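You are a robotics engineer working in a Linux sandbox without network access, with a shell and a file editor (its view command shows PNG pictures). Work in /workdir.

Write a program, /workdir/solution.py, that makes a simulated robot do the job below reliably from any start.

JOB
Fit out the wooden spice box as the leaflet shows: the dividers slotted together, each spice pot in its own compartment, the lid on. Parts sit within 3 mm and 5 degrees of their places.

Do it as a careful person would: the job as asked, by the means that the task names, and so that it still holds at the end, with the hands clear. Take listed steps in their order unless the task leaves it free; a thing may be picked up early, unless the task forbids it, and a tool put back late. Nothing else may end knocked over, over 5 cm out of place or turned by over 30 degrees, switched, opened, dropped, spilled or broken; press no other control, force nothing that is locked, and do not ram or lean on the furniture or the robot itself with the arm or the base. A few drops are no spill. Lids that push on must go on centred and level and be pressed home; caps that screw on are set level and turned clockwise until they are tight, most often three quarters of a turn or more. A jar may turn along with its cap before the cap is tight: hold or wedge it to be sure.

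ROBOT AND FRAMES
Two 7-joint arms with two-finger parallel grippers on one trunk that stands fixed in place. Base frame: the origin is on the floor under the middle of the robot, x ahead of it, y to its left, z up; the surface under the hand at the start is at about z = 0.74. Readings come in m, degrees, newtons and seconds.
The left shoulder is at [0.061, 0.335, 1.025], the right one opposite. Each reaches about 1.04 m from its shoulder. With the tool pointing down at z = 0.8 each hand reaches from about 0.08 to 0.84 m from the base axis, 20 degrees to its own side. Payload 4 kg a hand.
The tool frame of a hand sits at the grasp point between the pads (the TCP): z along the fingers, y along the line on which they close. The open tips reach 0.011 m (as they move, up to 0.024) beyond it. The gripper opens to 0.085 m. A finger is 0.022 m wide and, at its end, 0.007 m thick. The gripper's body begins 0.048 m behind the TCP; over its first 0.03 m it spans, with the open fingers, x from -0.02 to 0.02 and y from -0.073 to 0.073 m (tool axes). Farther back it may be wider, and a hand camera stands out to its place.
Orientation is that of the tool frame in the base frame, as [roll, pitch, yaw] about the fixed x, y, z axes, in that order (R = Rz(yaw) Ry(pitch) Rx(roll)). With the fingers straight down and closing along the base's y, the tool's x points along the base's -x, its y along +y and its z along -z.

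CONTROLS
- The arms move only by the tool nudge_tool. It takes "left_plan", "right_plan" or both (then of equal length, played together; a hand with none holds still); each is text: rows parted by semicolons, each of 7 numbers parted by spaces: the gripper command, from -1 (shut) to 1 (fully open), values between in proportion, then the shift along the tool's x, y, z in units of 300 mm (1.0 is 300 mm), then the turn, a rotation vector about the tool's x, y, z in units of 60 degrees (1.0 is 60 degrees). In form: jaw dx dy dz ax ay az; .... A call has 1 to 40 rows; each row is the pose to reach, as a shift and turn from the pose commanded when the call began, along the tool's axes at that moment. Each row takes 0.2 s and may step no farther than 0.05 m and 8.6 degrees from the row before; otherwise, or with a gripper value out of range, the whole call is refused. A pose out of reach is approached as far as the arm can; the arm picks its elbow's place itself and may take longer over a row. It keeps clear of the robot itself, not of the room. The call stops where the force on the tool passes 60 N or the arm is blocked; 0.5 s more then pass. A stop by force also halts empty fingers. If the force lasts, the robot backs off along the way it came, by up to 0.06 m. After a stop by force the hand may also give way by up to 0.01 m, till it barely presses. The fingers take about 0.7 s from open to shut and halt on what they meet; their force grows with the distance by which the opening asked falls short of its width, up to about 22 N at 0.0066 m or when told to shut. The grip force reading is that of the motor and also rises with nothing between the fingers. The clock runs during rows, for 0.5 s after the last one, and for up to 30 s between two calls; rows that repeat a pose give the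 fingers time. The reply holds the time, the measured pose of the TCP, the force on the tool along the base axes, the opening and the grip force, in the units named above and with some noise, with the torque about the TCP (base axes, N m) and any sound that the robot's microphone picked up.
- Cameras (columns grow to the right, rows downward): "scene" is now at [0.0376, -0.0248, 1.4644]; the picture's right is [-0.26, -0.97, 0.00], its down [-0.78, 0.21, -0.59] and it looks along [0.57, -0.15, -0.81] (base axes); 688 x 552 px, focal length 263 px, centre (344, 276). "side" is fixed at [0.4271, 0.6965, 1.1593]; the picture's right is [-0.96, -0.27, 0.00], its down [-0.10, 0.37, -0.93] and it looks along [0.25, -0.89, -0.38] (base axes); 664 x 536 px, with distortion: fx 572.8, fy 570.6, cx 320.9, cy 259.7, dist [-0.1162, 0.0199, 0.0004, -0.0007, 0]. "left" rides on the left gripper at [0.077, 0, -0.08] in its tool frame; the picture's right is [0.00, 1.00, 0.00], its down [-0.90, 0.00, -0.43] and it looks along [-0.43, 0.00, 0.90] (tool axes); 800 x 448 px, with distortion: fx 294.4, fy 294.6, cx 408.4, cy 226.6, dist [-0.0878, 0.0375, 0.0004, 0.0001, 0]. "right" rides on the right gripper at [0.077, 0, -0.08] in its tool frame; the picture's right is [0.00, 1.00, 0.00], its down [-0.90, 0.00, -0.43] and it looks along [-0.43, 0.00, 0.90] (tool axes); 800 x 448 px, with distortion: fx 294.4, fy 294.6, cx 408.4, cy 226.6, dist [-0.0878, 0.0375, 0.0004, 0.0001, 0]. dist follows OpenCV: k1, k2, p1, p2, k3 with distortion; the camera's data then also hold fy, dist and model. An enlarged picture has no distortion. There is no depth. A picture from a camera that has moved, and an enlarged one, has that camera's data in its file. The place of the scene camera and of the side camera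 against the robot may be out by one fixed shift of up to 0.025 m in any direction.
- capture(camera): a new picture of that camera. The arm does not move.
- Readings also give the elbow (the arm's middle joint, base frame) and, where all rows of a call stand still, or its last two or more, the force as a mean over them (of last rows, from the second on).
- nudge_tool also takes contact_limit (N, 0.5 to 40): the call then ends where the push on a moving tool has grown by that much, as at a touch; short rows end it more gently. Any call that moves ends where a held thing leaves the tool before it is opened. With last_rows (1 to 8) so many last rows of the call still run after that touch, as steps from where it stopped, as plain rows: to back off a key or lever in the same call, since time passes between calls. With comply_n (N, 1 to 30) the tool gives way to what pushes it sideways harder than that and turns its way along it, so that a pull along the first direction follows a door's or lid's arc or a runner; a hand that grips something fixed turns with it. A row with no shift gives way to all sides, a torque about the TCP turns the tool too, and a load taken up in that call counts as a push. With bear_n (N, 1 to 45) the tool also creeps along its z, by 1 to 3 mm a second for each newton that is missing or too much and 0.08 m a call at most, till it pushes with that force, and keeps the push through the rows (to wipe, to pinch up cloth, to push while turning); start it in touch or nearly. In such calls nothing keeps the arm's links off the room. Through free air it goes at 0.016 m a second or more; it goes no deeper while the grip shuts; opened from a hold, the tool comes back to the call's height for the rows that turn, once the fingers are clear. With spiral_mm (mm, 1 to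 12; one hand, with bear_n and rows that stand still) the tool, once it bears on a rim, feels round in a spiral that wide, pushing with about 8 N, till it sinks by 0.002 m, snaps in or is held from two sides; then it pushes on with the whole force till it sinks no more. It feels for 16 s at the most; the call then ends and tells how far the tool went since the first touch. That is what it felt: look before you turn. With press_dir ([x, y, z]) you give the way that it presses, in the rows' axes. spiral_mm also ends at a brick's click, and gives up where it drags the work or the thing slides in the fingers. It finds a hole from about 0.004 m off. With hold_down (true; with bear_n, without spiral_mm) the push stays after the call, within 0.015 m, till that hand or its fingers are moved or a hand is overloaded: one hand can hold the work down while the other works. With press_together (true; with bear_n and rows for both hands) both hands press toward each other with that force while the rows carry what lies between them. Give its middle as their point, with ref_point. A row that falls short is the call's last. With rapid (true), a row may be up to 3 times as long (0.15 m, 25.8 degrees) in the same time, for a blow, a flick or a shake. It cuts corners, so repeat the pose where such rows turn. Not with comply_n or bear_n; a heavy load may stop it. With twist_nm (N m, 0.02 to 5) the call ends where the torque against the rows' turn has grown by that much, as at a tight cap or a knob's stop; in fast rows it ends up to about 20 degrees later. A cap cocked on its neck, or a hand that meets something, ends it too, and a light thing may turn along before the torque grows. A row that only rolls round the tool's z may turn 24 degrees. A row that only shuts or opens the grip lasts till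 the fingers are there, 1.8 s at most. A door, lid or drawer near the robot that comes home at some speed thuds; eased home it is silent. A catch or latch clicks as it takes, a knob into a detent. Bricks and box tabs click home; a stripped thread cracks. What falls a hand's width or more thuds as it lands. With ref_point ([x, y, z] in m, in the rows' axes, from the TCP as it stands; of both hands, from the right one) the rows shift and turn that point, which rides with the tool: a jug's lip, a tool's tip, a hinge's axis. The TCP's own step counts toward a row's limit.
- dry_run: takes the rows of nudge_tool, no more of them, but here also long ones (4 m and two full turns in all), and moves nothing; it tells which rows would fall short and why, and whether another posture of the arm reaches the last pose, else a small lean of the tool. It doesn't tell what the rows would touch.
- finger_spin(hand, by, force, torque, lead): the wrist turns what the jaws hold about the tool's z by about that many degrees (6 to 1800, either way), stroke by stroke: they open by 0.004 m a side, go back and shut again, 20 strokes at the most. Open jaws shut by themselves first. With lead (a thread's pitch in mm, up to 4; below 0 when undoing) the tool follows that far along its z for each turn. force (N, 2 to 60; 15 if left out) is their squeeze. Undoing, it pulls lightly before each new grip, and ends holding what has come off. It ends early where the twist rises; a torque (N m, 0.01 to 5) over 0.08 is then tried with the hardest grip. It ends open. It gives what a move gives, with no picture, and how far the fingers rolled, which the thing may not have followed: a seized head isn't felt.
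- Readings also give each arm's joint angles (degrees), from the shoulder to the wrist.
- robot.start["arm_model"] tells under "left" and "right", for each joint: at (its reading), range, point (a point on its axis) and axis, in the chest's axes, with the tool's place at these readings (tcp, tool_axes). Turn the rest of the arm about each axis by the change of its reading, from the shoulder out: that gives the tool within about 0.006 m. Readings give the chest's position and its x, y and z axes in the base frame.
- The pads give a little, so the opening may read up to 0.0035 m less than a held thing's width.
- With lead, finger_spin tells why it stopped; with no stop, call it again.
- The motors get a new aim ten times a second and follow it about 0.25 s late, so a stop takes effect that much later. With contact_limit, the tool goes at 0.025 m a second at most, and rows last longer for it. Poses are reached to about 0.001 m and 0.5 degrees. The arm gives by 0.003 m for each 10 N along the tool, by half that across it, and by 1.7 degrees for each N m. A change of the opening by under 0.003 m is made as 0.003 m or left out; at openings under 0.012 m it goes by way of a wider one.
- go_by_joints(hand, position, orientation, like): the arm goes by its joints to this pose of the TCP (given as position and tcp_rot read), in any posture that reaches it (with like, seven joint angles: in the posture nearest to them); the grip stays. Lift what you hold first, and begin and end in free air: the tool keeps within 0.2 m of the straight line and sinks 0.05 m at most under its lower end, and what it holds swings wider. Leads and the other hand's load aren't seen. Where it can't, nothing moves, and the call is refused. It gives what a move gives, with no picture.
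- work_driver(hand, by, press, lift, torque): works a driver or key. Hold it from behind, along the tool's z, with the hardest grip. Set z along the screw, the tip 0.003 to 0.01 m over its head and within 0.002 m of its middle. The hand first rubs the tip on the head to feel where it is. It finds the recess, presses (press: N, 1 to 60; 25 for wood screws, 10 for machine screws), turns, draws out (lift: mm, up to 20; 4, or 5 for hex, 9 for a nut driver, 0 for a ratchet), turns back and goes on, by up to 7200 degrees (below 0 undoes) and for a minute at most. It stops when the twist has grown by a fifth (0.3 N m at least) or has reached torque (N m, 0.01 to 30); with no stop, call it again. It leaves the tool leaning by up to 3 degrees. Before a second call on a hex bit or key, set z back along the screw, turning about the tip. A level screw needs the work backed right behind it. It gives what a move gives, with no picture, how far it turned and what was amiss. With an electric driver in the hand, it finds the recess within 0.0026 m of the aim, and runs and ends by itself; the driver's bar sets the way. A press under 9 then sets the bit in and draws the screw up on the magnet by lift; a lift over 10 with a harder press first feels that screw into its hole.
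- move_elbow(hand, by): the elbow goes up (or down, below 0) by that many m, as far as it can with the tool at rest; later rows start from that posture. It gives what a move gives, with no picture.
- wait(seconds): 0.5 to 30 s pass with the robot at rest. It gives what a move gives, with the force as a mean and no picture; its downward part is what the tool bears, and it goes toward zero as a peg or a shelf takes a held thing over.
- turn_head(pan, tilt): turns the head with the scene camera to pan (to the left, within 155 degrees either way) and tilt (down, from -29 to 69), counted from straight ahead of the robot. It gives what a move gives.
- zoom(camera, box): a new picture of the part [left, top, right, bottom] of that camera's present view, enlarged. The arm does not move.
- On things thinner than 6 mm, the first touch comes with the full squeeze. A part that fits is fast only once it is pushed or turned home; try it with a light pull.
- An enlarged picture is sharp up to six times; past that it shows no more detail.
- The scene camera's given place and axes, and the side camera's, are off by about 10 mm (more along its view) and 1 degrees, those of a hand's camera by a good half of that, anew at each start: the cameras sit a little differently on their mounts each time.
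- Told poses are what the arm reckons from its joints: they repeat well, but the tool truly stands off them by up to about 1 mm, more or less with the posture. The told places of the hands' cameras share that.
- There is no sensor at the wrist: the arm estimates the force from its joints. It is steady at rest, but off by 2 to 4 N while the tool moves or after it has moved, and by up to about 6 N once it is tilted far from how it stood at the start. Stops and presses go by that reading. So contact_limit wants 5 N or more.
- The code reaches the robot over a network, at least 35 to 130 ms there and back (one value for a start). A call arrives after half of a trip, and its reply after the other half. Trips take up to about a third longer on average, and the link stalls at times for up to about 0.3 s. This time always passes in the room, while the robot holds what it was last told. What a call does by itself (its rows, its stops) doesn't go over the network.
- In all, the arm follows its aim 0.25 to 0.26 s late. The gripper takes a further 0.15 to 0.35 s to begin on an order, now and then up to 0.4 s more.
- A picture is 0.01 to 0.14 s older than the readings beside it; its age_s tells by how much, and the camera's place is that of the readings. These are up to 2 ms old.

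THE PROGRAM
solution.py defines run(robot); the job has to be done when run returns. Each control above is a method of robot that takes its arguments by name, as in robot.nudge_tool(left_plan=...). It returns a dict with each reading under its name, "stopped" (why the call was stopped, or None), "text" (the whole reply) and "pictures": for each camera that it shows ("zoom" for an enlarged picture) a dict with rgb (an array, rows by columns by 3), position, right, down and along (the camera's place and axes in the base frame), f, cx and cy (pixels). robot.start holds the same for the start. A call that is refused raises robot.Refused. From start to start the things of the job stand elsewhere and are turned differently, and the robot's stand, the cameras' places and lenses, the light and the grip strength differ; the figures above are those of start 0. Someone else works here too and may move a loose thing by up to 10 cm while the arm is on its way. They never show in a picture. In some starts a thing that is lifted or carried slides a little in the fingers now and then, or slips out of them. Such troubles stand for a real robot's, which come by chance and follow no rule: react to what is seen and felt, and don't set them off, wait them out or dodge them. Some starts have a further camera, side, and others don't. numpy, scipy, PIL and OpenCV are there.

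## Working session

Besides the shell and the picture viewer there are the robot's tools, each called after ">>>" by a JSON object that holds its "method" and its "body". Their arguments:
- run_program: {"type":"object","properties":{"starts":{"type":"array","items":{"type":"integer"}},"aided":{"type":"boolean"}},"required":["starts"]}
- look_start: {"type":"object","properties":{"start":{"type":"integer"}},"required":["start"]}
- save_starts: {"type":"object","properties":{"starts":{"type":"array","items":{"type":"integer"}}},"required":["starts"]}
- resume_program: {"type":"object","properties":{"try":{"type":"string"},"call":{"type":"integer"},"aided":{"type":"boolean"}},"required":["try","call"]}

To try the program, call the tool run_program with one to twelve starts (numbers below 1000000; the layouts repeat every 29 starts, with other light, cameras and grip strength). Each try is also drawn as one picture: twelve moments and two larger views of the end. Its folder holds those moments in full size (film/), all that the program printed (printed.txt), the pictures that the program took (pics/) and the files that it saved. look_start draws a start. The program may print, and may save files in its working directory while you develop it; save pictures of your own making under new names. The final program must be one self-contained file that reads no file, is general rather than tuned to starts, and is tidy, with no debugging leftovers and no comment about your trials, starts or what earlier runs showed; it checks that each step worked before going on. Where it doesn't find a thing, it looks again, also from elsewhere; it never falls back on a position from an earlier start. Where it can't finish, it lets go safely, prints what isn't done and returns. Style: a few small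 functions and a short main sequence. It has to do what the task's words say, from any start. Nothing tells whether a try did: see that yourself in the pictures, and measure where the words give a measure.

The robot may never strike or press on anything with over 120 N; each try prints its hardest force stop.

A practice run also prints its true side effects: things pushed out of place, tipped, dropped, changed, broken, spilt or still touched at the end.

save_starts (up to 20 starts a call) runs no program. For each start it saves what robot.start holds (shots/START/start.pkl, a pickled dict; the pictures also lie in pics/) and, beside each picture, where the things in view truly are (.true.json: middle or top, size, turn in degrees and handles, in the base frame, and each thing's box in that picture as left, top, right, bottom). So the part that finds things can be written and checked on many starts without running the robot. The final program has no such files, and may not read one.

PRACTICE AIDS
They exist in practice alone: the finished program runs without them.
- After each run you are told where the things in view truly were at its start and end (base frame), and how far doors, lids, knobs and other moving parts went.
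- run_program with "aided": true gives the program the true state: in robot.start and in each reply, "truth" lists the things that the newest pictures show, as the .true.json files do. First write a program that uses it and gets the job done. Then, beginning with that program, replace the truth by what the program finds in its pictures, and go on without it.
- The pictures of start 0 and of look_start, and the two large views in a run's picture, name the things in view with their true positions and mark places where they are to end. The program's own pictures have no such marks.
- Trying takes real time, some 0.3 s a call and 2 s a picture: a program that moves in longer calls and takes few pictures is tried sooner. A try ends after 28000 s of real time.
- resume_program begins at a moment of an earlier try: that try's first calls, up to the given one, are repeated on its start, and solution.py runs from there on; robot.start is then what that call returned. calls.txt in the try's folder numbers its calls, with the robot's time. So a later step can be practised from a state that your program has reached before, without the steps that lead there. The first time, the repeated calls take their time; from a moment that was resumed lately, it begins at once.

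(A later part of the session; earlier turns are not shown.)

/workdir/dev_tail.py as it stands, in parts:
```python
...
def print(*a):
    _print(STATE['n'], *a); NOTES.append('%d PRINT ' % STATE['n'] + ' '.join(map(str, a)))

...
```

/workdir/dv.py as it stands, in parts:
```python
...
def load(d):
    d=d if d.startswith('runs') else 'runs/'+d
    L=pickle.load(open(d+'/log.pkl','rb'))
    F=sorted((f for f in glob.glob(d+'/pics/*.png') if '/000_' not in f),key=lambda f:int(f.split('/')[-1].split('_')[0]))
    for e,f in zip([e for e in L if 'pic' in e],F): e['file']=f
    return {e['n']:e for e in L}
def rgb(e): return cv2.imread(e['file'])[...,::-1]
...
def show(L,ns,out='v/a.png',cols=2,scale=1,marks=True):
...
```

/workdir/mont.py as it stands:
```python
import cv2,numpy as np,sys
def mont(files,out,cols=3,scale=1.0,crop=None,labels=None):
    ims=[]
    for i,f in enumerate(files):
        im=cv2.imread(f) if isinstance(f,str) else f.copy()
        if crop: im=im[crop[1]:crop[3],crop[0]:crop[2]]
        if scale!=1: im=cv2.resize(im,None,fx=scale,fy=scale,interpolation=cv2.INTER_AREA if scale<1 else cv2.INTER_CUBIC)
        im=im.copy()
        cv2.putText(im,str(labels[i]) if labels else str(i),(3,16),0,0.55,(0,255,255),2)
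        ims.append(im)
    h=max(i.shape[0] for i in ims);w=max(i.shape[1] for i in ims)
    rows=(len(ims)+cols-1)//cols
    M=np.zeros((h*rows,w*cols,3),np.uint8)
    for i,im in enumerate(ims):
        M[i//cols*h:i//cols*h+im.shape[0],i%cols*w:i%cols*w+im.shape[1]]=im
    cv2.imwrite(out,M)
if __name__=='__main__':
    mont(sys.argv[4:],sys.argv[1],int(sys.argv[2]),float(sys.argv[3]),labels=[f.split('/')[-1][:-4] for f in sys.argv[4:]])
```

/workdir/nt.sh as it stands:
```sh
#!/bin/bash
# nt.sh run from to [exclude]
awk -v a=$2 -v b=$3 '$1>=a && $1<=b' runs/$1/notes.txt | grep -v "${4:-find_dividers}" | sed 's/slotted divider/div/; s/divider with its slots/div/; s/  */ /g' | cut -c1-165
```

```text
59 divider with its slots up: it slid in the fingers
156 divider with its slots down: it does not go home
312 salt: it is not where it should be
326 salt: it is not where it should be
359 salt: it is not where it should be
373 salt: it is not where it should be
387 salt: it is not where it should be
401 salt: it is not where it should be
415 salt: it is not where it should be
429 salt: it is not where it should be
443 salt: it is not where it should be
457 salt: it is not where it should be
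464 salt: the right arm stopped: stopped in row 3 (right hand): the arm was blocked (upper arm on something outside); the commanded pose is now the measured one
466 salt: it is not where it should be
466 Not finished: the salt is not in its place
calls 467 robot s 578.1 real s 505
Traceback (most recent call last):
  File "solution.py", line 805, in run
    _run(robot)
    ~~~~^^^^^^^
  File "solution.py", line 801, in _run
    _main(Proxy(robot))
    ~~~~~^^^^^^^^^^^^^^
  File "solution.py", line 741, in run
    bench.right.park()
    ~~~~~~~~~~~~~~~~^^
  File "solution.py", line 369, in park
    self.travel(self.home)
    ~~~~~~~~~~~^^^^^^^^^^^
  File "solution.py", line 365, in travel
    self.move(goal)
    ~~~~~~~~~^^^^^^
  File "solution.py", line 336, in move
    raise Trouble(f"the {self.side} arm stopped: {stopped}")
<run_path>.Trouble: the right arm stopped: stopped in row 8 (right hand): the arm was blocked (upper arm on something outside); the commanded pose is now the measured one

start 6: the program crashed; ended at 553 s after 475 calls; force stops 0; side effects: none; picture: runs/012_start6/film.png
truly, at the start (base frame, m): spice box middle [0.59, -0.03, 0.774], turned -90.0 degrees; slotted divider middle [0.462, 0.281, 0.77], turned -120.0 degrees; slotted divider middle [0.492, 0.264, 0.77], turned -120.0 degrees; slotted divider middle [0.521, 0.247, 0.77], turned -120.0 degrees; slotted divider middle [0.55, 0.229, 0.77], turned -120.0 degrees; turmeric pot middle [0.432, -0.331, 0.765], turned -150.0 degrees; chilli pot middle [0.667, -0.272, 0.765], turned -89.0 degrees; coriander pot middle [0.421, -0.014, 0.765], turned 105.0 degrees; cardamom pot middle [0.575, -0.422, 0.765], turned -13.0 degrees; salt pot middle [0.38, -0.124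, 0.765], turned 81.0 degrees; mustard pot middle [0.542, -0.209, 0.765], turned -129.0 degrees; cumin pot middle [0.748, -0.097, 0.765], turned 11.0 degrees; rock salt pot middle [0.741, -0.014, 0.765], turned 79.0 degrees; mace pot middle [0.414, -0.21, 0.765], turned -176.0 degrees; glazed lid middle [0.768, 0.245, 0.758], turned -120.0 degrees; divider rest middle [0.506, 0.255, 0.752], turned -120.0 degrees
truly, at the end (base frame, m): spice box middle [0.59, -0.03, 0.774], turned -90.0 degrees; slotted divider middle [0.59, 0.003, 0.768], turned 0.0 degrees; slotted divider middle [0.557, -0.03, 0.768], turned -90.0 degrees; slotted divider middle [0.59, -0.062, 0.768], turned 0.0 degrees; slotted divider middle [0.623, -0.03, 0.768], turned -90.0 degrees; turmeric pot middle [0.657, 0.036, 0.774], turned -101.0 degrees; chilli pot middle [0.657, -0.03, 0.774], turned -74.0 degrees; coriander pot middle [0.657, -0.095, 0.774], turned 89.0 degrees; cardamom pot middle [0.591, 0.036, 0.774], turned 22.0 degrees; salt pot middle [0.38, -0.124, 0.765], turned 81.0 degrees; mustard pot middle [0.542, -0.209, 0.765], turned -129.0 degrees; cumin pot middle [0.748, -0.097, 0.765], turned 11.0 degrees; rock salt pot middle [0.741, -0.014, 0.765], turned 79.0 degrees; mace pot middle [0.414, -0.21, 0.765], turned -176.0 degrees; glazed lid middle [0.768, 0.245, 0.758], turned -120.0 degrees; green mould lid middle [0.5, 0.44, 0.75], turned -90.0 degrees
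260 salt: it is not where it should be
274 salt: it is not where it should be
288 salt: it is not where it should be
302 salt: it is not where it should be
316 salt: it is not where it should be
330 salt: it is not where it should be
364 salt: the grip missed
386 salt: the grip missed
408 salt: the grip missed
430 salt: the grip missed
452 salt: the grip missed
474 salt: the grip missed
474 Not finished: the salt is not in its place
calls 475 robot s 553.0 real s 449
Traceback (most recent call last):
  File "solution.py", line 805, in run
    _run(robot)
    ~~~~^^^^^^^
  File "solution.py", line 801, in _run
    _main(Proxy(robot))
    ~~~~~^^^^^^^^^^^^^^
  File "solution.py", line 741, in run
    bench.right.park()
    ~~~~~~~~~~~~~~~~^^
  File "solution.py", line 369, in park
    self.travel(self.home)
    ~~~~~~~~~~~^^^^^^^^^^^
  File "solution.py", line 365, in travel
    self.move(goal)
    ~~~~~~~~~^^^^^^
  File "solution.py", line 336, in move
    raise Trouble(f"the {self.side} arm stopped: {stopped}")
<run_path>.Trouble: the right arm stopped: stopped in row 6 (right hand): the arm was blocked (forearm on something outside); the commanded pose is now the measured one
```

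```bash
cd /workdir && for s in 20 0 23 8 14 26 17 21 6; do echo $s; grep -E "m inspect RINGS" runs/012_start$s/notes.txt | grep -E "NONE|~salt" | head -4 | cut -c1-130; done; python3 -c "
from dv import *
ims=[]
for s,n in ((20,293),(0,385),(23,265),(8,242),(8,273),(14,284),(26,286),(17,256),(6,260),(21,312),(21,359),(6,364)):
    L=load('012_start%d'%s)
    while 'pic' not in L[n]: n-=1
    e=L[n]; im=rgb(e); ims.append(cv2.resize(im[124:324,290:530,::-1],None,fx=1.7,fy=1.7,interpolation=cv2.INTER_CUBIC))
mont(ims,'v/a.png',4,1)
"
```

```text
20
293 t402   m inspect RINGS NONE [ 0.6003 -0.3879  0.7767] y0.0 0.77 0.49  ~salt pot d[0.3 0.1] y55.0 t0 z0.791
307 t420   m inspect RINGS NONE [ 0.6001 -0.3889  0.7767] y0.0 0.74 0.52  ~salt pot d[ 0.1 -0.9] y55.0 t0 z0.791
321 t437   m inspect RINGS NONE [ 0.6004 -0.389   0.7767] y0.0 0.74 0.52  ~salt pot d[ 0.4 -1. ] y55.0 t0 z0.791
335 t455   m inspect RINGS NONE [ 0.6009 -0.3886  0.7767] y0.0 0.75 0.53  ~salt pot d[ 0.9 -0.6] y55.0 t0 z0.791
0
234 t291   m inspect RINGS NONE [ 0.6705 -0.4959  0.7767] y0.0 0.36 0.24  ~turmeric pot d[-19.5  -1.9] y-30.0 t0 z0.791
314 t403   m inspect RINGS NONE [ 0.4583 -0.4393  0.7767] y0.0 0.03 0.21  ~mace pot d[-124.7   42.7] y131.0 t0 z0.791
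367 t478   m inspect RINGS [ 0.6276 -0.3364  0.7767] y0.0 0.81 0.63 [-1.52  0.91  0.  ] ~salt pot d[-1.4  2.6] y-50.0 t0 z0.791
385 t505   m inspect RINGS NONE [ 0.7007 -0.0739  0.7854] y12.7 0.92 0.59  ~spice box d[-2.3  2.1] y-87.0 t0 z0.808
23
246 t317   m inspect RINGS [ 0.6154 -0.3338  0.7767] y0.0 0.81 0.63 [-0.94 -1.32  0.  ] ~salt pot d[0.4 1.2] y28.0 t0 z0.791
265 t345   m inspect RINGS NONE [ 0.5655 -0.0854  0.7857] y19.2 0.86 0.50  ~spice box d[0.5 0.6] y4.0 t0 z0.808
279 t361   m inspect RINGS NONE [ 0.5635 -0.0854  0.7857] y0.0 0.90 0.49  ~spice box d[-1.5  0.6] y4.0 t0 z0.808
293 t377   m inspect RINGS NONE [ 0.5635 -0.0854  0.7857] y0.0 0.89 0.51  ~spice box d[-1.5  0.6] y4.0 t0 z0.808
8
242 t318   m inspect RINGS NONE [ 0.634  -0.3319  0.7767] y0.0 0.70 0.60  ~salt pot d[1.  1.1] y-125.0 t0 z0.791
256 t334   m inspect RINGS [ 0.6329 -0.334   0.7767] y0.0 0.73 0.65 [-0.61 -0.68  0.  ] ~salt pot d[-0.1 -1. ] y-125.0 t0 z0.791
273 t360   m inspect RINGS NONE [0.6556 0.022  0.7859] y18.6 0.85 0.50  ~spice box d[-0.4  0. ] y-92.0 t0 z0.808
287 t376   m inspect RINGS NONE [0.6546 0.023  0.7859] y0.0 0.84 0.48  ~spice box d[-1.4  1. ] y-92.0 t0 z0.808
14
284 t372   m inspect RINGS NONE [ 0.6311 -0.3763  0.7767] y0.0 0.72 0.59  ~salt pot d[ 1.1 -0.3] y-170.0 t0 z0.791
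298 t389   m inspect RINGS NONE [ 0.6309 -0.3764  0.7767] y0.0 0.72 0.57  ~salt pot d[ 0.9 -0.4] y-170.0 t0 z0.791
312 t405   m inspect RINGS [ 0.6302 -0.3764  0.7767] y0.0 0.72 0.61 [-1.14  0.16  0.  ] ~salt pot d[ 0.2 -0.4] y-170.0 t0 z0.791
328 t431   m inspect RINGS NONE [0.6616 0.0442 0.7857] y25.2 0.90 0.53  ~spice box d[-0.4  0.2] y-90.0 t0 z0.808
26
286 t364   m inspect RINGS NONE [ 0.4101 -0.1233  0.7767] y0.0 0.80 0.56  ~salt pot d[0.1 0.7] y-29.0 t0 z0.791
300 t381   m inspect RINGS NONE [ 0.4096 -0.1234  0.7767] y0.0 0.84 0.54  ~salt pot d[-0.4  0.6] y-29.0 t0 z0.791
314 t398   m inspect RINGS NONE [ 0.4098 -0.1236  0.7767] y0.0 0.83 0.56  ~salt pot d[-0.2  0.4] y-29.0 t0 z0.791
328 t415   m inspect RINGS NONE [ 0.4096 -0.123   0.7767] y0.0 0.62 0.50  ~salt pot d[-0.4  1. ] y-29.0 t0 z0.791
17
238 t312   m inspect RINGS [ 0.5091 -0.393   0.7767] y0.0 0.76 0.64 [1.03 0.29 0.  ] ~salt pot d[-0.9  0. ] y62.0 t0 z0.791
256 t340   m inspect RINGS NONE [ 0.6339 -0.0208  0.7858] y36.6 0.81 0.50  ~spice box d[-1.1  0.2] y-83.0 t0 z0.808
270 t355   m inspect RINGS NONE [ 0.6319 -0.0208  0.7858] y0.0 0.90 0.52  ~spice box d[-3.1  0.2] y-83.0 t0 z0.808
284 t371   m inspect RINGS NONE [ 0.6319 -0.0218  0.7858] y0.0 0.89 0.51  ~spice box d[-3.1 -0.8] y-83.0 t0 z0.808
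21
312 t398   m inspect RINGS NONE [ 0.7857 -0.2175  0.7767] y0.0 0.79 0.56  ~salt pot d[ 0.7 -1.5] y-2.0 t0 z0.791
326 t413   m inspect RINGS NONE [ 0.7848 -0.2178  0.7767] y0.0 0.79 0.59  ~salt pot d[-0.2 -1.8] y-2.0 t0 z0.791
340 t428   m inspect RINGS [ 0.7847 -0.2176  0.7767] y0.0 0.81 0.63 [0.16 0.88 0.  ] ~salt pot d[-0.3 -1.6] y-2.0 t0 z0.791
359 t455   m inspect RINGS NONE [ 0.6904 -0.0309  0.786 ] y10.0 0.92 0.50  ~salt pot d[-0.6  0.1] y9.0 t0 z0.8
6
260 t341   m inspect RINGS NONE [ 0.3803 -0.1242  0.7767] y0.0 0.77 0.55  ~salt pot d[ 0.3 -0.2] y81.0 t0 z0.791
274 t358   m inspect RINGS NONE [ 0.3814 -0.125   0.7767] y0.0 0.70 0.58  ~salt pot d[ 1.4 -1. ] y81.0 t0 z0.791
288 t375   m inspect RINGS NONE [ 0.3813 -0.124   0.7767] y0.0 0.77 0.56  ~salt pot d[ 1.3 -0. ] y81.0 t0 z0.791
302 t392   m inspect RINGS NONE [ 0.3806 -0.1238  0.7767] y0.0 0.79 0.58  ~salt pot d[0.6 0.2] y81.0 t0 z0.791
```

View /workdir/v/a.png

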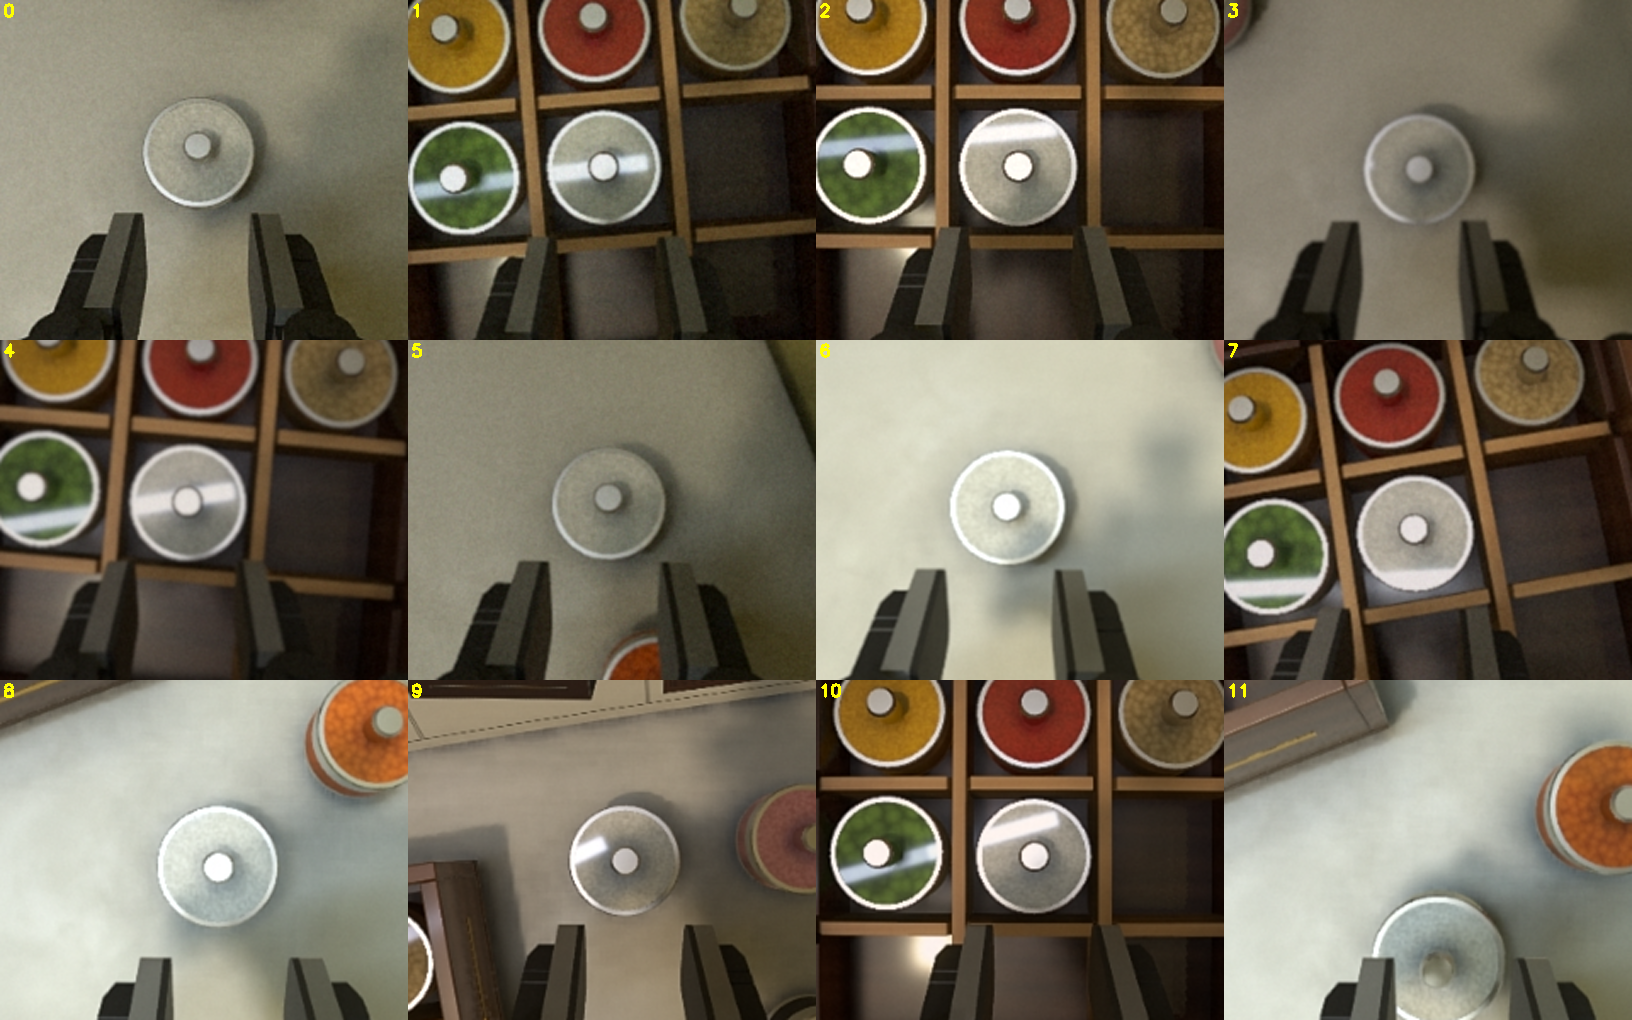

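```bash
cd /workdir && ./nt.sh 012_start6 340 366 xxx; ./nt.sh 012_start28 60 100 find_div;  python3 -c "
from dv import *
L=load('012_start6')
for n in range(352,365):
    e=L[n]; r=e['rep']; print(n,e['call'],e['tag'],r.get('right_position'),r.get('right_tcp_rot'),r.get('right_width'),r.get('right_grip_force'),r.get('right_wrist_force'),r.get('stopped'))
L=load('012_start20')
for n in [n for n in L if 'find_pots' in L[n]['tag'] and L[n]['call']=='nudge_tool'][::6]:
    e=L[n]; r=e['rep']; print(n,r.get('right_position'),r.get('right_joint angles'),r.get('right_elbow'))
"
```

```text
342 t442 pot chilli [ 0.6567 -0.0296 0.7858] y0.0 0.43 5 ~chilli pot d[-0.3 0.4] y-74.0 t0 z0.8
342 t442 pot coriander [ 0.6557 -0.0946 0.7858] y0.0 0.19 5 ~coriander pot d[-1.3 0.4] y89.0 t0 z0.8
342 t442 pot turmeric [0.6577 0.0344 0.7858] y0.0 0.61 5 ~turmeric pot d[ 0.7 -1.6] y-101.0 t0 z0.8
342 t442 pot cardamom [0.5917 0.0354 0.7858] y0.0 0.33 5 ~cardamom pot d[ 0.7 -0.6] y22.0 t0 z0.8
342 t442 pot rock salt [ 0.7412 -0.0144 0.7767] y0.0 0.23 2 ~rock salt pot d[ 0.2 -0.4] y79.0 t0 z0.791
342 t442 pot cumin [ 0.7472 -0.0974 0.7767] y0.0 0.22 3 ~cumin pot d[-0.8 -0.4] y11.0 t0 z0.791
342 t442 pot mustard [ 0.5424 -0.2108 0.7767] y0.0 0.21 5 ~mustard pot d[ 0.4 -1.8] y-129.0 t0 z0.791
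342 t442 pot salt [ 0.3813 -0.1251 0.7767] y0.0 0.71 2 ~salt pot d[ 1.3 -1.1] y81.0 t0 z0.791
342 t442 pot mace [ 0.4143 -0.2111 0.7767] y0.0 0.36 2 ~mace pot d[ 0.3 -1.1] y-176.0 t0 z0.791
344 t445 m inspect RINGS [ 0.3803 -0.1249 0.7767] y0.0 0.63 0.75 [-1. 0.23 0. ] ~salt pot d[ 0.3 -0.9] y81.0 t0 z0.791
352 t451 m pick RINGS [ 0.3801 -0.1248 0.7767] y0.0 0.54 0.84 [-0.18 0.04 0. ] ~salt pot d[ 0.1 -0.8] y81.0 t0 z0.791
360 t456 m pick RINGS [ 0.3803 -0.1252 0.7767] y0.0 0.51 0.88 [ 0.16 -0.35 0. ] ~salt pot d[ 0.3 -1.2] y81.0 t0 z0.791
364 PRINT salt: the grip missed
366 t463 m inspect RINGS [ 0.3803 -0.1252 0.7767] y0.0 0.67 0.78 [-0.97 -0.1 0. ] ~salt pot d[ 0.3 -1.2] y81.0 t0 z0.791
63 t93 m inspect STRIP [ 0.6405 -0.0047 0.7872] y-89.4 0.74 0.73 [ 0.15 -0.02 0. ] ~div d[ 0.5 -0.7] y-89.0 t0 z0.787
63 t93 DONE div up [ 0.6405 -0.0047 0.7872] y-89.4 [0.2 0. 0. ] ~div d[ 0.5 -0.7] y-89.0 t0 z0.787
67 t96 m inspect STRIP [0.5661 0.2769 0.7891] y-78.0 0.84 0.89 [ 0.05 -0.08 0.09] ~div d[ 0.1 -1.1] y-78.0 t0 z0.789
70 t100 m pick STRIP [0.5663 0.2772 0.7891] y-78.1 0.62 0.90 [0.21 0.31 0. ] ~div d[ 0.3 -0.8] y-78.0 t0 z0.789
73 t102 m pick STRIP [0.5663 0.277 0.7891] y-78.2 0.57 0.91 [-0.05 -0.28 0. ] ~div d[ 0.3 -1. ] y-78.0 t0 z0.789
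77 t107 m check_hold STRIP [0.5663 0.2767 0.7891] y-78.1 0.41 0.90 [ 0.15 -0.1 -0. ] ~div d[ 0.3 -1.3] y-78.0 t0 z0.789
77 t107 hold [0.5663 0.2767 0.7891] y-78.1 [ 0.13 0.13 -0. -0. 0. 1.09] ~div d[ 0.3 -1.3] y-78.0 t0 z0.789
81 t112 m check_hold STRIP [ 0.5744 -0.0051 0.8612] y-89.4 0.44 0.89 [0.11 0.16 0.01] ~div d[ 0.4 -1.1] y-89.0 t0 z0.861
81 t112 hold [ 0.5744 -0.0051 0.8612] y-89.4 [-0.16 0.12 0.01 0. 0. -2.06] ~div d[ 0.4 -1.1] y-89.0 t0 z0.861
82 t112 m measure_box BOX [ 0.6074 -0.0052 0.8082] y0.6 0.60 0.98 [ 0.12 -0.21 0.04] ~spice box d[ 0.4 -0.2] y91.0 t0 z0.808
84 t115 entry [ 0.5745 -0.0058 0.849 ] y-89.3 [ 0.3 0. 23.8 0. -1.7 1.9] ~div d[ 0.5 -1.8] y-89.0 t0 z0.861
85 t117 entered [ 0.5742 -0.0058 0.8367] y-89.3 [ 0.3 -0.3 11.5 0. -1.7 1.9] ~div d[ 0.2 -1.8] y-89.0 t0 z0.861
87 t117 m check_hold STRIP [ 0.5741 -0.006 0.8369] y-89.3 0.43 0.93 [-0.02 -0.04 0. ] ~div d[ 0.1 -1. ] y-89.0 t0 z0.837
87 t117 hold [ 0.5741 -0.006 0.8369] y-89.3 [ 0.04 -0.02 0. -0. 0. 0.48] ~div d[ 0.1 -1. ] y-89.0 t0 z0.837
88 t121 seat [ 0.5749 -0.0057 0.7869] y-89.3 [ 0.1 0.4 -0.3 0. -1.7 1.9] ~div d[ 0.9 -0.7] y-89.0 t0 z0.837
90 t121 m check_hold STRIP [ 0.5745 -0.0053 0.7868] y-89.3 0.44 0.93 [-0.04 0.35 0. ] ~div d[ 0.5 -0.3] y-89.0 t0 z0.787
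90 t121 hold [ 0.5745 -0.0053 0.7868] y-89.3 [-0.35 -0.03 0. -0. 0. -0.05] ~div d[ 0.5 -0.3] y-89.0 t0 z0.787
94 t128 m inspect STRIP NONE [ 0.5744 -0.0056 0.7872] y-89.4 0.76 0.55 ~div d[ 0.4 -0.6] y-89.0 t0 z0.787
94 PRINT div up: it is not where it should be
98 t135 cand [0.5151 0.2686 0.789 ] y-78.0 0.46 ~divider rest d[-0.9 1.6] y-78.0 t0 z0.764
100 t138 marks [0.5318 0.2721 0.789 ] y-78.0 [0.01, 0.04] ~div d[-1.2 1.1] y-78.0 t180 z0.789
100 PRINT div up: it is not to be seen
352 capture run/install/bring/transfer/pick/look None None None None None None
353 nudge_tool run/install/bring/transfer/pick/settle/move [0.3786, -0.1292, 0.8846] [-178.2, -25.5, -21.1] 0.0264 0.1 [1.2, -0.8, 1.8] None
354 nudge_tool run/install/bring/transfer/pick/settle/move [0.3795, -0.1292, 0.8833] [-178.3, -25.5, -21.0] 0.0264 0.0 [0.4, -0.5, 1.2] None
355 nudge_tool run/install/bring/transfer/pick/settle/move [0.3793, -0.1294, 0.8822] [-178.3, -25.5, -21.0] 0.0264 0.1 [1.7, -0.7, 1.0] None
356 nudge_tool run/install/bring/transfer/pick/settle/move [0.3794, -0.1292, 0.8813] [-178.3, -25.5, -21.0] 0.0264 0.1 [0.3, 1.2, 1.1] None
357 nudge_tool run/install/bring/transfer/pick/settle/move [0.3805, -0.1291, 0.8803] [-178.3, -25.5, -21.0] 0.0264 0.0 [-0.5, -1.0, 1.0] None
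358 nudge_tool run/install/bring/transfer/pick/settle/move [0.3806, -0.129, 0.8804] [-177.7, -25.5, -21.3] 0.0264 0.0 [1.4, 0.2, 0.7] None
359 nudge_tool run/install/bring/transfer/pick/settle/move [0.3805, -0.1303, 0.8785] [-177.7, -25.4, -21.3] 0.0264 0.1 [2.7, 0.9, 0.6] None
360 capture run/install/bring/transfer/pick/look None None None None None None
361 nudge_tool run/install/bring/transfer/pick/lower/move [0.382, -0.1316, 0.8717] [-177.7, -25.4, -21.8] 0.0264 0.1 [0.7, -1.1, 1.3] None
362 nudge_tool run/install/bring/transfer/pick/set_fingers/move [0.382, -0.1316, 0.8717] [-177.7, -25.4, -21.3] 0.0 33.8 [2.4, -0.1, 1.3] None
363 nudge_tool run/install/bring/transfer/set_fingers/move [0.382, -0.1316, 0.8717] [-177.7, -25.4, -21.3] 0.026 0.0 [2.4, -0.2, 1.4] None
364 nudge_tool run/install/bring/transfer/move [0.3814, -0.1314, 0.8995] [-177.7, -25.4, -21.3] 0.026 0.0 [2.1, -0.1, 1.3] None
159 [0.6487, -0.0229, 1.0201] [28.1, 30.9, -5.1, 77.6, 15.9, 43.5, -25.5] [0.2529, -0.2329, 1.3859]
179 [0.6476, -0.0231, 1.0209] [31.8, 30.6, 1.1, 77.6, 10.5, 43.4, -21.8] [0.2451, -0.2222, 1.387]
294 [0.6493, -0.0228, 1.0202] [37.1, 30.8, 9.8, 77.5, 3.8, 43.0, -17.0] [0.2359, -0.2038, 1.385]
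308 [0.649, -0.0223, 1.0179] [40.5, 31.2, 15.5, 77.9, -0.9, 42.6, -13.8] [0.2301, -0.1922, 1.384]
322 [0.6501, -0.023, 1.0205] [45.0, 31.8, 23.4, 77.5, -8.0, 43.6, -8.8] [0.2228, -0.1761, 1.3811]
336 [0.6497, -0.0235, 1.0203] [47.4, 32.1, 27.7, 78.0, -11.8, 43.5, -6.0] [0.2181, -0.1668, 1.379]
350 [0.6496, -0.0232, 1.0212] [50.5, 32.8, 33.1, 78.2, -16.5, 44.1, -2.7] [0.2121, -0.1559, 1.376]
364 [0.6494, -0.023, 1.0184] [52.9, 33.7, 37.3, 78.7, -20.3, 44.2, 0.2] [0.2081, -0.145, 1.3732]
378 [0.6488, -0.0235, 1.0205] [174.5, -46.9, 109.1, 78.8, 68.1, 65.2, -54.7] [0.363, -0.3448, 1.3169]
393 [0.3889, -0.1775, 1.0207] [131.9, -20.2, 72.2, 121.1, 49.1, 64.6, -91.2] [0.161, -0.4279, 1.4219]
```

```bash
cd /workdir && python3 -c "
from dv import *
L=load('012_start20')
for n in [n for n in L if (150<n<200 or 360<n<390) and L[n]['call']=='nudge_tool' and ('travel' in L[n]['tag'])]:
    e=L[n]; r=e['rep']; print(n,e['tag'].split('/')[-3],np.round(r.get('right_position'),2),round(r['right_tcp_rot'][2]),np.round(r.get('right_joint angles')).astype(int),np.round(r.get('right_elbow'),2))
import pickle
S=pickle.load(open('shots/20/start.pkl','rb'))
for s in ('left','right'): print(s,[j['range'] for j in S['arm_model'][s]['joints']] if 'joints' in S['arm_model'][s] else S['arm_model'][s])
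" 2>&1 | cut -c1-600
```

```text
156 inspect [ 0.41 -0.3   1.07] -10 [ 20 -10   5 116  14  52 -31] [-0.01 -0.36  1.44]
158 park [ 0.41 -0.3   1.07] -10 [ 20 -10   5 116  14  52 -31] [-0.01 -0.36  1.44]
159 find_pots [ 0.65 -0.02  1.02] 15 [ 28  31  -5  78  16  44 -26] [ 0.25 -0.23  1.39]
161 find_pots [ 0.41 -0.    1.02] 15 [ 49  11  -5 104  24  46 -52] [ 0.12 -0.27  1.44]
163 find_pots [ 0.39 -0.18  1.02] -10 [ 43  -2   2 120  27  49 -67] [ 0.05 -0.35  1.44]
165 find_pots [ 0.39 -0.33  1.02] -30 [ 31  -8  12 125  29  49 -65] [ 0.01 -0.37  1.44]
167 find_pots [ 0.55 -0.3   1.02] -25 [ 29  13  18 103  16  45 -46] [ 0.15 -0.29  1.43]
169 find_pots [ 0.73 -0.3   1.02] -20 [ 18  33  14  74   8  47 -31] [ 0.28 -0.27  1.38]
171 inspect [ 0.63 -0.3   0.9 ] -10 [ 13  30   9 103   7  23 -22] [ 0.26 -0.29  1.39]
179 find_pots [ 0.65 -0.02  1.02] 15 [ 32  31   1  78  10  43 -22] [ 0.25 -0.22  1.39]
181 find_pots [ 0.41 -0.    1.02] 15 [ 55  11   2 105  22  44 -50] [ 0.11 -0.27  1.44]
183 find_pots [ 0.39 -0.18  1.02] -10 [ 50  -2   8 120  28  49 -68] [ 0.05 -0.35  1.44]
185 find_pots [ 0.39 -0.34  1.02] -30 [ 37  -9  18 126  30  49 -67] [ 0.01 -0.37  1.44]
187 find_pots [ 0.55 -0.3   1.02] -25 [ 33  14  24 103  14  44 -44] [ 0.15 -0.28  1.43]
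189 find_pots [ 0.73 -0.3   1.02] -20 [ 20  33  18  74   3  46 -28] [ 0.28 -0.26  1.38]
191 inspect [ 0.68 -0.35  0.9 ] -20 [ 18  34  20 100   6  17 -29] [ 0.29 -0.26  1.37]
362 inspect [ 0.55 -0.37  0.9 ] -20 [ 29  24  34 125 -25   4   4] [ 0.21 -0.25  1.41]
364 find_pots [ 0.65 -0.02  1.02] 15 [ 53  34  37  79 -20  44   0] [ 0.21 -0.14  1.37]
366 find_pots [ 0.41 -0.    1.02] 15 [ 94  14  52 106   2  43 -32] [ 0.06 -0.22  1.43]
368 find_pots [ 0.39 -0.18  1.02] -10 [109  -8  62 121  36  53 -76] [ 0.08 -0.38  1.44]
370 find_pots [ 0.39 -0.33  1.02] -30 [ 92 -21  57 126  48  64 -87] [ 0.08 -0.48  1.42]
372 find_pots [ 0.55 -0.3   1.02] -25 [139 -27 106 104  54  62 -77] [ 0.21 -0.44  1.4 ]
374 find_pots [ 0.73 -0.3   1.02] -20 [156 -46 116  76  68  68 -64] [ 0.34 -0.44  1.32]
376 inspect [ 0.55 -0.37  0.9 ] -20 [ 137  -33  121  125   91   40 -102] [ 0.23 -0.47  1.38]
378 find_pots [ 0.65 -0.02  1.02] 15 [174 -47 109  79  68  65 -55] [ 0.36 -0.34  1.32]
380 find_pots [ 0.41 -0.    1.02] 15 [175 -28 100 106  57  64 -80] [ 0.25 -0.33  1.4 ]
382 find_pots [ 0.39 -0.18  1.02] -10 [129 -18  72 121  48  62 -89] [ 0.15 -0.42  1.43]
384 find_pots [ 0.39 -0.28  1.02] -22 [109 -23  59 126  50  68 -93] [ 0.12 -0.48  1.41]
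385 inspect [ 0.53 -0.36  0.93] -19 [133 -30 111 126  85  46 -99] [ 0.21 -0.47  1.39]
386 inspect [ 0.54 -0.36  0.92] -20 [ 135  -32  116  126   89   43 -101] [ 0.22 -0.47  1.39]
387 inspect [ 0.55 -0.37  0.9 ] -20 [ 136  -34  118  125   92   42 -102] [ 0.24 -0.48  1.38]
389 find_pots [ 0.65 -0.02  1.02] 15 [174 -48 108  79  69  66 -56] [ 0.37 -0.35  1.31]
left {'at': [10.61, 36.05, -30.09, 70.22, 17.54, 78.13, 140.57], 'range': [[-175.0, 175.0], [-126.0, 126.0], [-175.0, 175.0], [2.0, 145.0], [-175.0, 175.0], [-117.0, 117.0], [-175.0, 175.0]], 'point': [[0.06, 0.33, -0.1284], [0.061, 0.3353, 0.0], [0.1838, 0.3187, 0.1701], [0.302, 0.291, 0.3421], [0.456, 0.1565, 0.3011], [0.5359, 0.0905, 0.2794], [0.5358, 0.0903, 0.1119]], 'axis': [[0.0, 0.0, -1.0], [0.1842, 0.9829, 0.0], [0.5784, -0.1084, 0.8085], [0.5578, 0.7757, -0.2951], [0.7558, -0.6217, -0.2055], [0.6352, 0.7723, -0.0001], [0.0001, -0.0002, -1.0]], 'slides': [False, False, False, False, F
right {'at': [-39.3, 21.01, -61.8, 86.56, 18.54, 83.51, 157.01], 'range': [[-175.0, 175.0], [-126.0, 126.0], [-175.0, 175.0], [2.0, 145.0], [-175.0, 175.0], [-117.0, 117.0], [-175.0, 175.0]], 'point': [[0.06, -0.33, -0.1284], [0.0566, -0.3342, 0.0], [0.1109, -0.3869, 0.1964], [0.1671, -0.429, 0.3948], [0.3556, -0.3424, 0.3733], [0.4524, -0.3011, 0.3613], [0.4524, -0.301, 0.1938]], 'axis': [[0.0, 0.0, 1.0], [0.6334, 0.7738, 0.0], [-0.2774, 0.2271, -0.9335], [-0.3374, 0.8868, 0.316], [-0.9146, -0.3882, 0.1131], [-0.3908, 0.9205, 0.0], [0.0001, 0.0, 1.0]], 'slides': [False, False, False, False, F
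```

```bash
cd /workdir && python3 -c "
from dv import *
for s in (11,14,0,17):
  L=load('012_start%d'%s)
  for side in ('left','right'):
    o=[]
    for n in L:
        e=L[n]
        if e['call']=='go_by_joints' and e['kw']['hand']==side or e['call']=='nudge_tool' and side+'_plan' in e['kw'] and ('inspect' in e['tag'] or 'park' in e['tag']):
            j=np.round(e['rep'][side+'_joint angles']).astype(int); o.append('%d:%d/%d/%d%s'%(n,j[0],j[1],j[2],'H' if 'inspect' not in e['tag'] else ''))
    print(s,side,' '.join(o))
" 2>&1 | cut -c1-900
```

```text
11 left 1:-2/-6/2H 17:-73/-10/-57H 33:-62/52/-66 49:-62/53/-67 76:-4/75/-56 78:-37/44/-51 106:1/62/-48 108:-42/35/-56 140:47/48/17 142:-39/41/-51 170:41/43/14 172:20/-7/22H 490:9/45/5 491:8/50/5 513:41/44/17 515:30/-8/30H
11 right 2:-11/-10/-19H 26:13/-10/-1H 185:6/26/5 203:36/55/6 205:63/25/53 222:42/50/15 224:30/18/9 241:22/44/-2 243:22/45/-2 264:23/44/-1 266:24/45/0 287:23/44/-1 289:4/43/-2 307:38/47/2 309:16/28/6 328:34/42/2 330:68/16/28 347:30/39/3 349:28/38/1 366:27/38/1 368:43/19/9 386:36/39/-4 388:12/40/-2 405:37/36/2 407:34/35/-1 430:34/35/0 432:34/35/0 449:35/35/1 451:6/42/8 452:3/52/4 469:50/30/22 483:27/-11/11H
14 left 1:-5/-6/0H 17:-82/-13/-62H 33:-60/35/-62 63:-7/63/-52 65:-56/40/-56 94:-12/56/-53 96:-60/31/-62 122:50/41/23 124:-50/31/-45 151:-48/30/-42 183:50/39/32 185:46/-10/43H 465:9/45/25 466:9/47/25 486:52/40/38 488:62/-14/54H
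14 right 2:-13/-10/-21H 26:9/-10/-4H 198:8/39/11 220:47/51/8 222:14/35/4 239:37/50/2 241:63/18/10 257:26/45/-6 259:12/22/2 281:44/47/1 283:20/25/21 297:22/25/23 311:22/25/24 327:56/41/23 341:48/42/17 343:90/21/55 359:48/40/21 361:80/23/57 380:61/44/22 382:27/42/13 402:54/37/18 404:40/18/42 423:62/32/29 437:44/55/15 439:52/36/18 456:52/36/18 458:55/-14/32H
0 left 1:-8/-6/-2H 17:-68/-10/-53H 33:-47/57/-61 60:-47/56/-61 88:-1/69/-48 90:-27/52/-48 118:8/60/-40 120:-36/43/-53 146:-32/40/-45 174:53/57/28 176:-24/44/-36 206:53/51/30 208:45/-10/42H
0 right 2:-11/-10/-20H 26:16/-10/3H 221:18/35/29 233:18/35/29 247:16/36/30 268:47/50/24 270:13/45/12 271:13/44/13 295:32/48/13 297:63/28/64 313:62/27/62 327:23/21/24 345:33/46/23 347:20/36/28 364:57/44/34 366:21/27/22 384:42/41/24 398:44/42/28 412:46/42/30 426:47/43/33 440:48/43/34 442:39/33/36 462:42/40/32 464:70/24/36 481:52/37/28 483:67/17/42 499:52/35/32 501:32/28/47 526:59/34/42 540:48/43/34 554:50/44/37 568:176/-55/118 585:172/-59/109 587:166/-57/109 589:161/-53/106 591:113/-32/62H
17 left 1:-4/-6/1H 17:-116/11/-118H 33:-36/68/-79 59:-6/65/-66 61:-46/66/-82 89:-10/59/-65 91:-41/66/-80 120:42/45/-5 122:-51/64/-82 150:40/39/0 152:2/-6/6H
17 right 2:-13/-10/-21H 26:15/-10/1H 165:8/26/7 181:41/46/5 183:13/33/18 200:45/40/15 202:31/17/12 217:30/40/4 219:12/36/4 235:46/39/7 237:55/22/51 255:54/36/18 269:38/35/6 283:41/35/10 297:44/35/15 311:46/35/18 325:49/36/23 339:50/36/25 353:53/37/29 367:53/37/30 381:56/38/34 390:52/36/28 392:68/-16/41H
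```

```bash
cd /workdir && for s in 11 0 14 21 26; do echo $s; grep -B4 -E "trouble it" runs/012_start$s/notes.txt | grep -v "m check_hold STRIP \[" | sed 's/slotted divider/div/; s/divider with its slots/div/; s/  */ /g' | cut -c1-150; done; echo pots; for s in 11 20 0 16 23 8 14 26 17 21 6; do echo -n "$s: "; grep -E " seat " runs/012_start$s/notes.txt | tail -n +5 | sed -E 's/.*y-?[0-9.]+ \[ *([-0-9.]+) +([-0-9.]+) +([-0-9.]+).*/\3/' | tr '\n' ' '; echo; done
```

```text
11
0
49 t73 m measure_box BOX [ 0.7011 -0.0757 0.8081] y2.4 0.52 0.97 [-0.16 0.41 0.13] ~spice box d[-0.9 0.3] y-87.0 t0 z0.808
50 t75 entry [ 0.7337 -0.0738 0.8491] y-87.4 [-0.4 -0.4 23.9 -1.3 -1.7 3.5] ~div d[-3.3 -0.8] y-87.0 t0 z0.862
51 t77 entered [ 0.7338 -0.0753 0.8376] y-87.4 [ 1.2 -0.4 12.4 -1.3 -3.5 3.5] ~div d[-3.2 -2.3] y-87.0 t0 z0.862
53 t77 m check_hold STRIP NONE [ 0.7337 -0.075 0.8377] y-87.4 0.27 0.44 ~div d[-1.3 -1. ] y-87.0 t3 z0.842
53 t77 trouble it slid in the fingers [ 0.7337 -0.0641 0.8394] y-87.3 ~div d[-1.3 9.9] y-87.0 t3 z0.842
--
133 t166 hold [0.5166 0.1911 0.7894] y-89.3 [ 0.29 -0.28 -0. -0. 0. 3.15] ~div d[-1.4 0.1] y-89.0 t180 z0.789
137 t172 hold [ 0.7018 -0.1089 0.8614] y2.6 [-1.39 0.01 0.01 -0. 0. 3.73] ~div d[-2.2 -0.9] y2.0 t180 z0.859
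137 t172 trouble it slid in the fingers [ 0.697 -0.1087 0.8641] y2.4 ~div d[-7. -0.7] y2.0 t180 z0.859
14
137 t169 hold [0.514 0.3038 0.789 ] y-56.1 [-0.2 -0.83 -0. 0.01 -0.01 2.18] ~div d[-1. 0.8] y-56.0 t179 z0.789
141 t174 hold [0.6589 0.0775 0.8613] y0.5 [-2.07 0.19 -0. -0. -0. -0.96] ~div d[-2.1 0.5] y0.0 t179 z0.858
141 t174 trouble it slid in the fingers [0.6559 0.078 0.8645] y0.2 ~div d[-5.1 1. ] y0.0 t179 z0.858
21
44 t67 m pick STRIP [0.5923 0.2432 0.7887] y-69.1 0.66 0.97 [-0.14 0.05 0. ] ~div d[1.3 1.2] y-69.0 t0 z0.789
48 t72 hold [0.5933 0.2431 0.7886] y-69.1 [ 0.5 1.29 0. 0. -0.01 0.53] ~div d[1.3 0.1] y-69.0 t0 z0.789
52 t77 m check_hold STRIP NONE [ 0.7246 -0.0291 0.86 ] y-89.9 0.25 0.95 ~div d[ 1.6 -0.1] y-90.0 t0 z0.86
52 t77 trouble it slid in the fingers [ 0.724 -0.0216 0.8621] y-89.8 ~div d[1. 7.4] y-90.0 t0 z0.86
--
145 t181 entered [ 0.6915 -0.0636 0.8398] y0.1 [ 0.6 -1.4 14.7 0. -8.7 0. ] ~div d[ 1.5 -0.6] y0.0 t180 z0.86
147 t181 hold [ 0.6921 -0.0635 0.8397] y0.2 [ 0.5 -0.19 0.01 0. 0. 1.62] ~div d[1.1 0.5] y0.0 t179 z0.842
148 t183 seat [ 0.6916 -0.0636 0.8315] y-0.1 [ 0.4 -1.5 44.3 1.5 -12.2 -2.7] ~div d[0.6 0.4] y0.0 t179 z0.842
148 t183 trouble it does not go home [ 0.6865 -0.0642 0.834 ] y-0.1 ~div d[-4.5 -0.2] y0.0 t179 z0.842
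26
144 t174 entered [0.7066 0.0669 0.8388] y1.7 [ 0.1 -0.6 13.5 3.1 -3.5 2.6] ~div d[ 0.6 -1.1] y1.0 t180 z0.861
146 t174 hold [0.708 0.0669 0.8386] y1.5 [ 1.2 -0.2 -0. 0. -0. -1.47] ~div d[ 2. -0.1] y2.0 t178 z0.842
147 t176 seat [0.7061 0.0671 0.8297] y1.6 [-0.5 -0.5 42.4 4.7 -1.8 1.6] ~div d[0.1 0.1] y2.0 t178 z0.842
147 t176 trouble it does not go home [0.7008 0.0668 0.8322] y1.4 ~div d[-5.2 -0.2] y2.0 t178 z0.842
pots
11: 0.2 -2.5 0.5 0. -0.4 -0.2 0.1 0.4 0.2 0.2 -0.4 0.1 0. -0.7 -0. 
20: -0.1 -0.1 0.6 -0.5 -0.7 
0: 0.5 -0. -0.4 -1.7 -0.2 -0.4 0.3 0.2 0.1 -0.9 
16: 
23: -0.6 -0.3 -0.1 -0.2 -0.3 
8: -0.3 -0.5 -0.8 -0.3 -0.3 
14: -0.4 -0.7 -1.2 -0.1 -0.2 -2.4 -0.5 -0.1 -0.6 -0.2 0.2 
26: -0. -0.1 -0.3 -0.4 -0.4 
17: -1.6 -0.5 -0.8 -1.2 -0.8 
21: -0.4 -0.6 -0.4 0.1 -0.5 -0.4 
6: -0.6 -0.3 -0.3 -0.1 
```

```bash
cd /workdir && python3 -c "
from dv import *
for s,n0 in ((16,179),(0,232),(0,312)):
  L=load('012_start%d'%s)
  for n in range(n0-5,n0+1):
    if 'pic' in L[n] or L[n]['call']!='nudge_tool': continue
    e=L[n]; r=e['rep']; print(s,n,e['tag'].split('/')[-3:-1],r['time'],r.get('right_position'),r.get('right_tcp_rot'),r.get('right_width'),r.get('right_grip_force'),e['kw']['right_plan'].count(';')+1,(r.get('stopped') or '')[:30], r.get('sound'))
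  print([l for l in L[n0]['rep']['text'].splitlines() if 'left_' not in l and 'right_' not in l][-3:])
L=load('012_start16')
ns=[n for n in L if 179<n<194 and 'pic' in L[n]]
show(L,ns[1:],'v/a.png',2,0.9)
print([t for t in L[ns[-1]]['truth'] if 'turm' in t['name']])
"
```

```text
16 174 ['pick', 'set_fingers'] 215.1 [0.794, -0.3891, 0.8039] [180.0, -33.1, -20.1] 0.0131 23.7 3  None
16 175 ['put', 'travel'] 217.1 [0.7939, -0.3887, 0.8871] [180.0, -33.0, -20.2] 0.0131 23.7 7  None
16 176 ['put', 'travel'] 218.3 [0.7602, -0.3891, 0.8874] [-180.0, -33.1, -20.2] 0.0131 23.9 3  None
16 177 ['put', 'travel'] 220.6 [0.6756, -0.0706, 0.8864] [179.9, -32.9, -1.1] 0.0 19.5 13 stopped in row 9 (right hand): None
16 178 ['transfer', 'set_fingers'] 222.1 [0.676, -0.0707, 0.8863] [-179.9, -32.9, -1.0] 0.026 0.1 3  None
16 179 ['bring', 'transfer'] 223.3 [0.6761, -0.0704, 0.9002] [-179.9, -32.9, -1.0] 0.026 0.1 3  None
['chest position: [0.0001, 0.0, 1.025]', 'chest axes: [[1.0, 0.0, 0.0], [0.0, 1.0, 0.0], [0.0, 0.0, 1.0]]', 'head pan, tilt: [-1.8, 51.2]']
0 228 ['pick', 'lower'] 283.1 [0.6641, -0.489, 0.8041] [-179.9, -32.8, -45.2] 0.0265 0.1 11  None
0 229 ['pick', 'set_fingers'] 284.7 [0.6642, -0.489, 0.8043] [-180.0, -32.8, -45.2] 0.0131 21.6 3  None
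0 230 ['put', 'travel'] 286.6 [0.6647, -0.4884, 0.8873] [-179.9, -32.8, -45.2] 0.0 17.8 7 stopped in row 7 (right hand): None
0 231 ['transfer', 'set_fingers'] 288.4 [0.6646, -0.4884, 0.8872] [-179.9, -32.8, -45.2] 0.0259 0.1 3  None
0 232 ['bring', 'transfer'] 289.6 [0.6645, -0.4884, 0.9002] [-179.9, -32.8, -45.2] 0.0259 0.0 3  None
['chest position: [-0.0002, 0.0, 1.0247]', 'chest axes: [[1.0, 0.0, 0.0], [0.0, 1.0, 0.0], [0.0, 0.0, 1.0]]', 'head pan, tilt: [-14.8, 53.9]']
0 307 ['pick', 'lower'] 392.0 [0.4548, -0.4315, 0.8035] [-180.0, -33.2, -60.0] 0.0265 0.1 11  None
0 308 ['pick', 'set_fingers'] 393.8 [0.4549, -0.4315, 0.8035] [-180.0, -33.2, -60.0] 0.0137 22.3 3  None
0 309 ['put', 'travel'] 395.7 [0.454, -0.4316, 0.8868] [-179.9, -33.0, -60.4] 0.0137 22.1 7  None
0 310 ['put', 'travel'] 397.4 [0.6022, -0.2877, 0.8863] [179.6, -33.1, -39.5] 0.0 16.2 13 stopped in row 6 (right hand): None
0 311 ['transfer', 'set_fingers'] 399.2 [0.6019, -0.2878, 0.8864] [179.7, -33.1, -39.5] 0.0259 0.0 3  None
0 312 ['bring', 'transfer'] 400.4 [0.6027, -0.2876, 0.8997] [179.7, -33.1, -39.6] 0.0259 0.0 3  None
['chest position: [-0.0002, 0.0, 1.0247]', 'chest axes: [[1.0, 0.0, 0.0], [0.0, 1.0, 0.0], [0.0, 0.0, 1.0]]', 'head pan, tilt: [-14.8, 53.9]']
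[{'name': 'turmeric pot', 'centre': [0.753, -0.158, 0.764], 'size': [0.053, 0.053, 0.051], 'yaw': 132.0, 'tilt': 144, 'foot_top_z': [0.722, 0.806]}]
```

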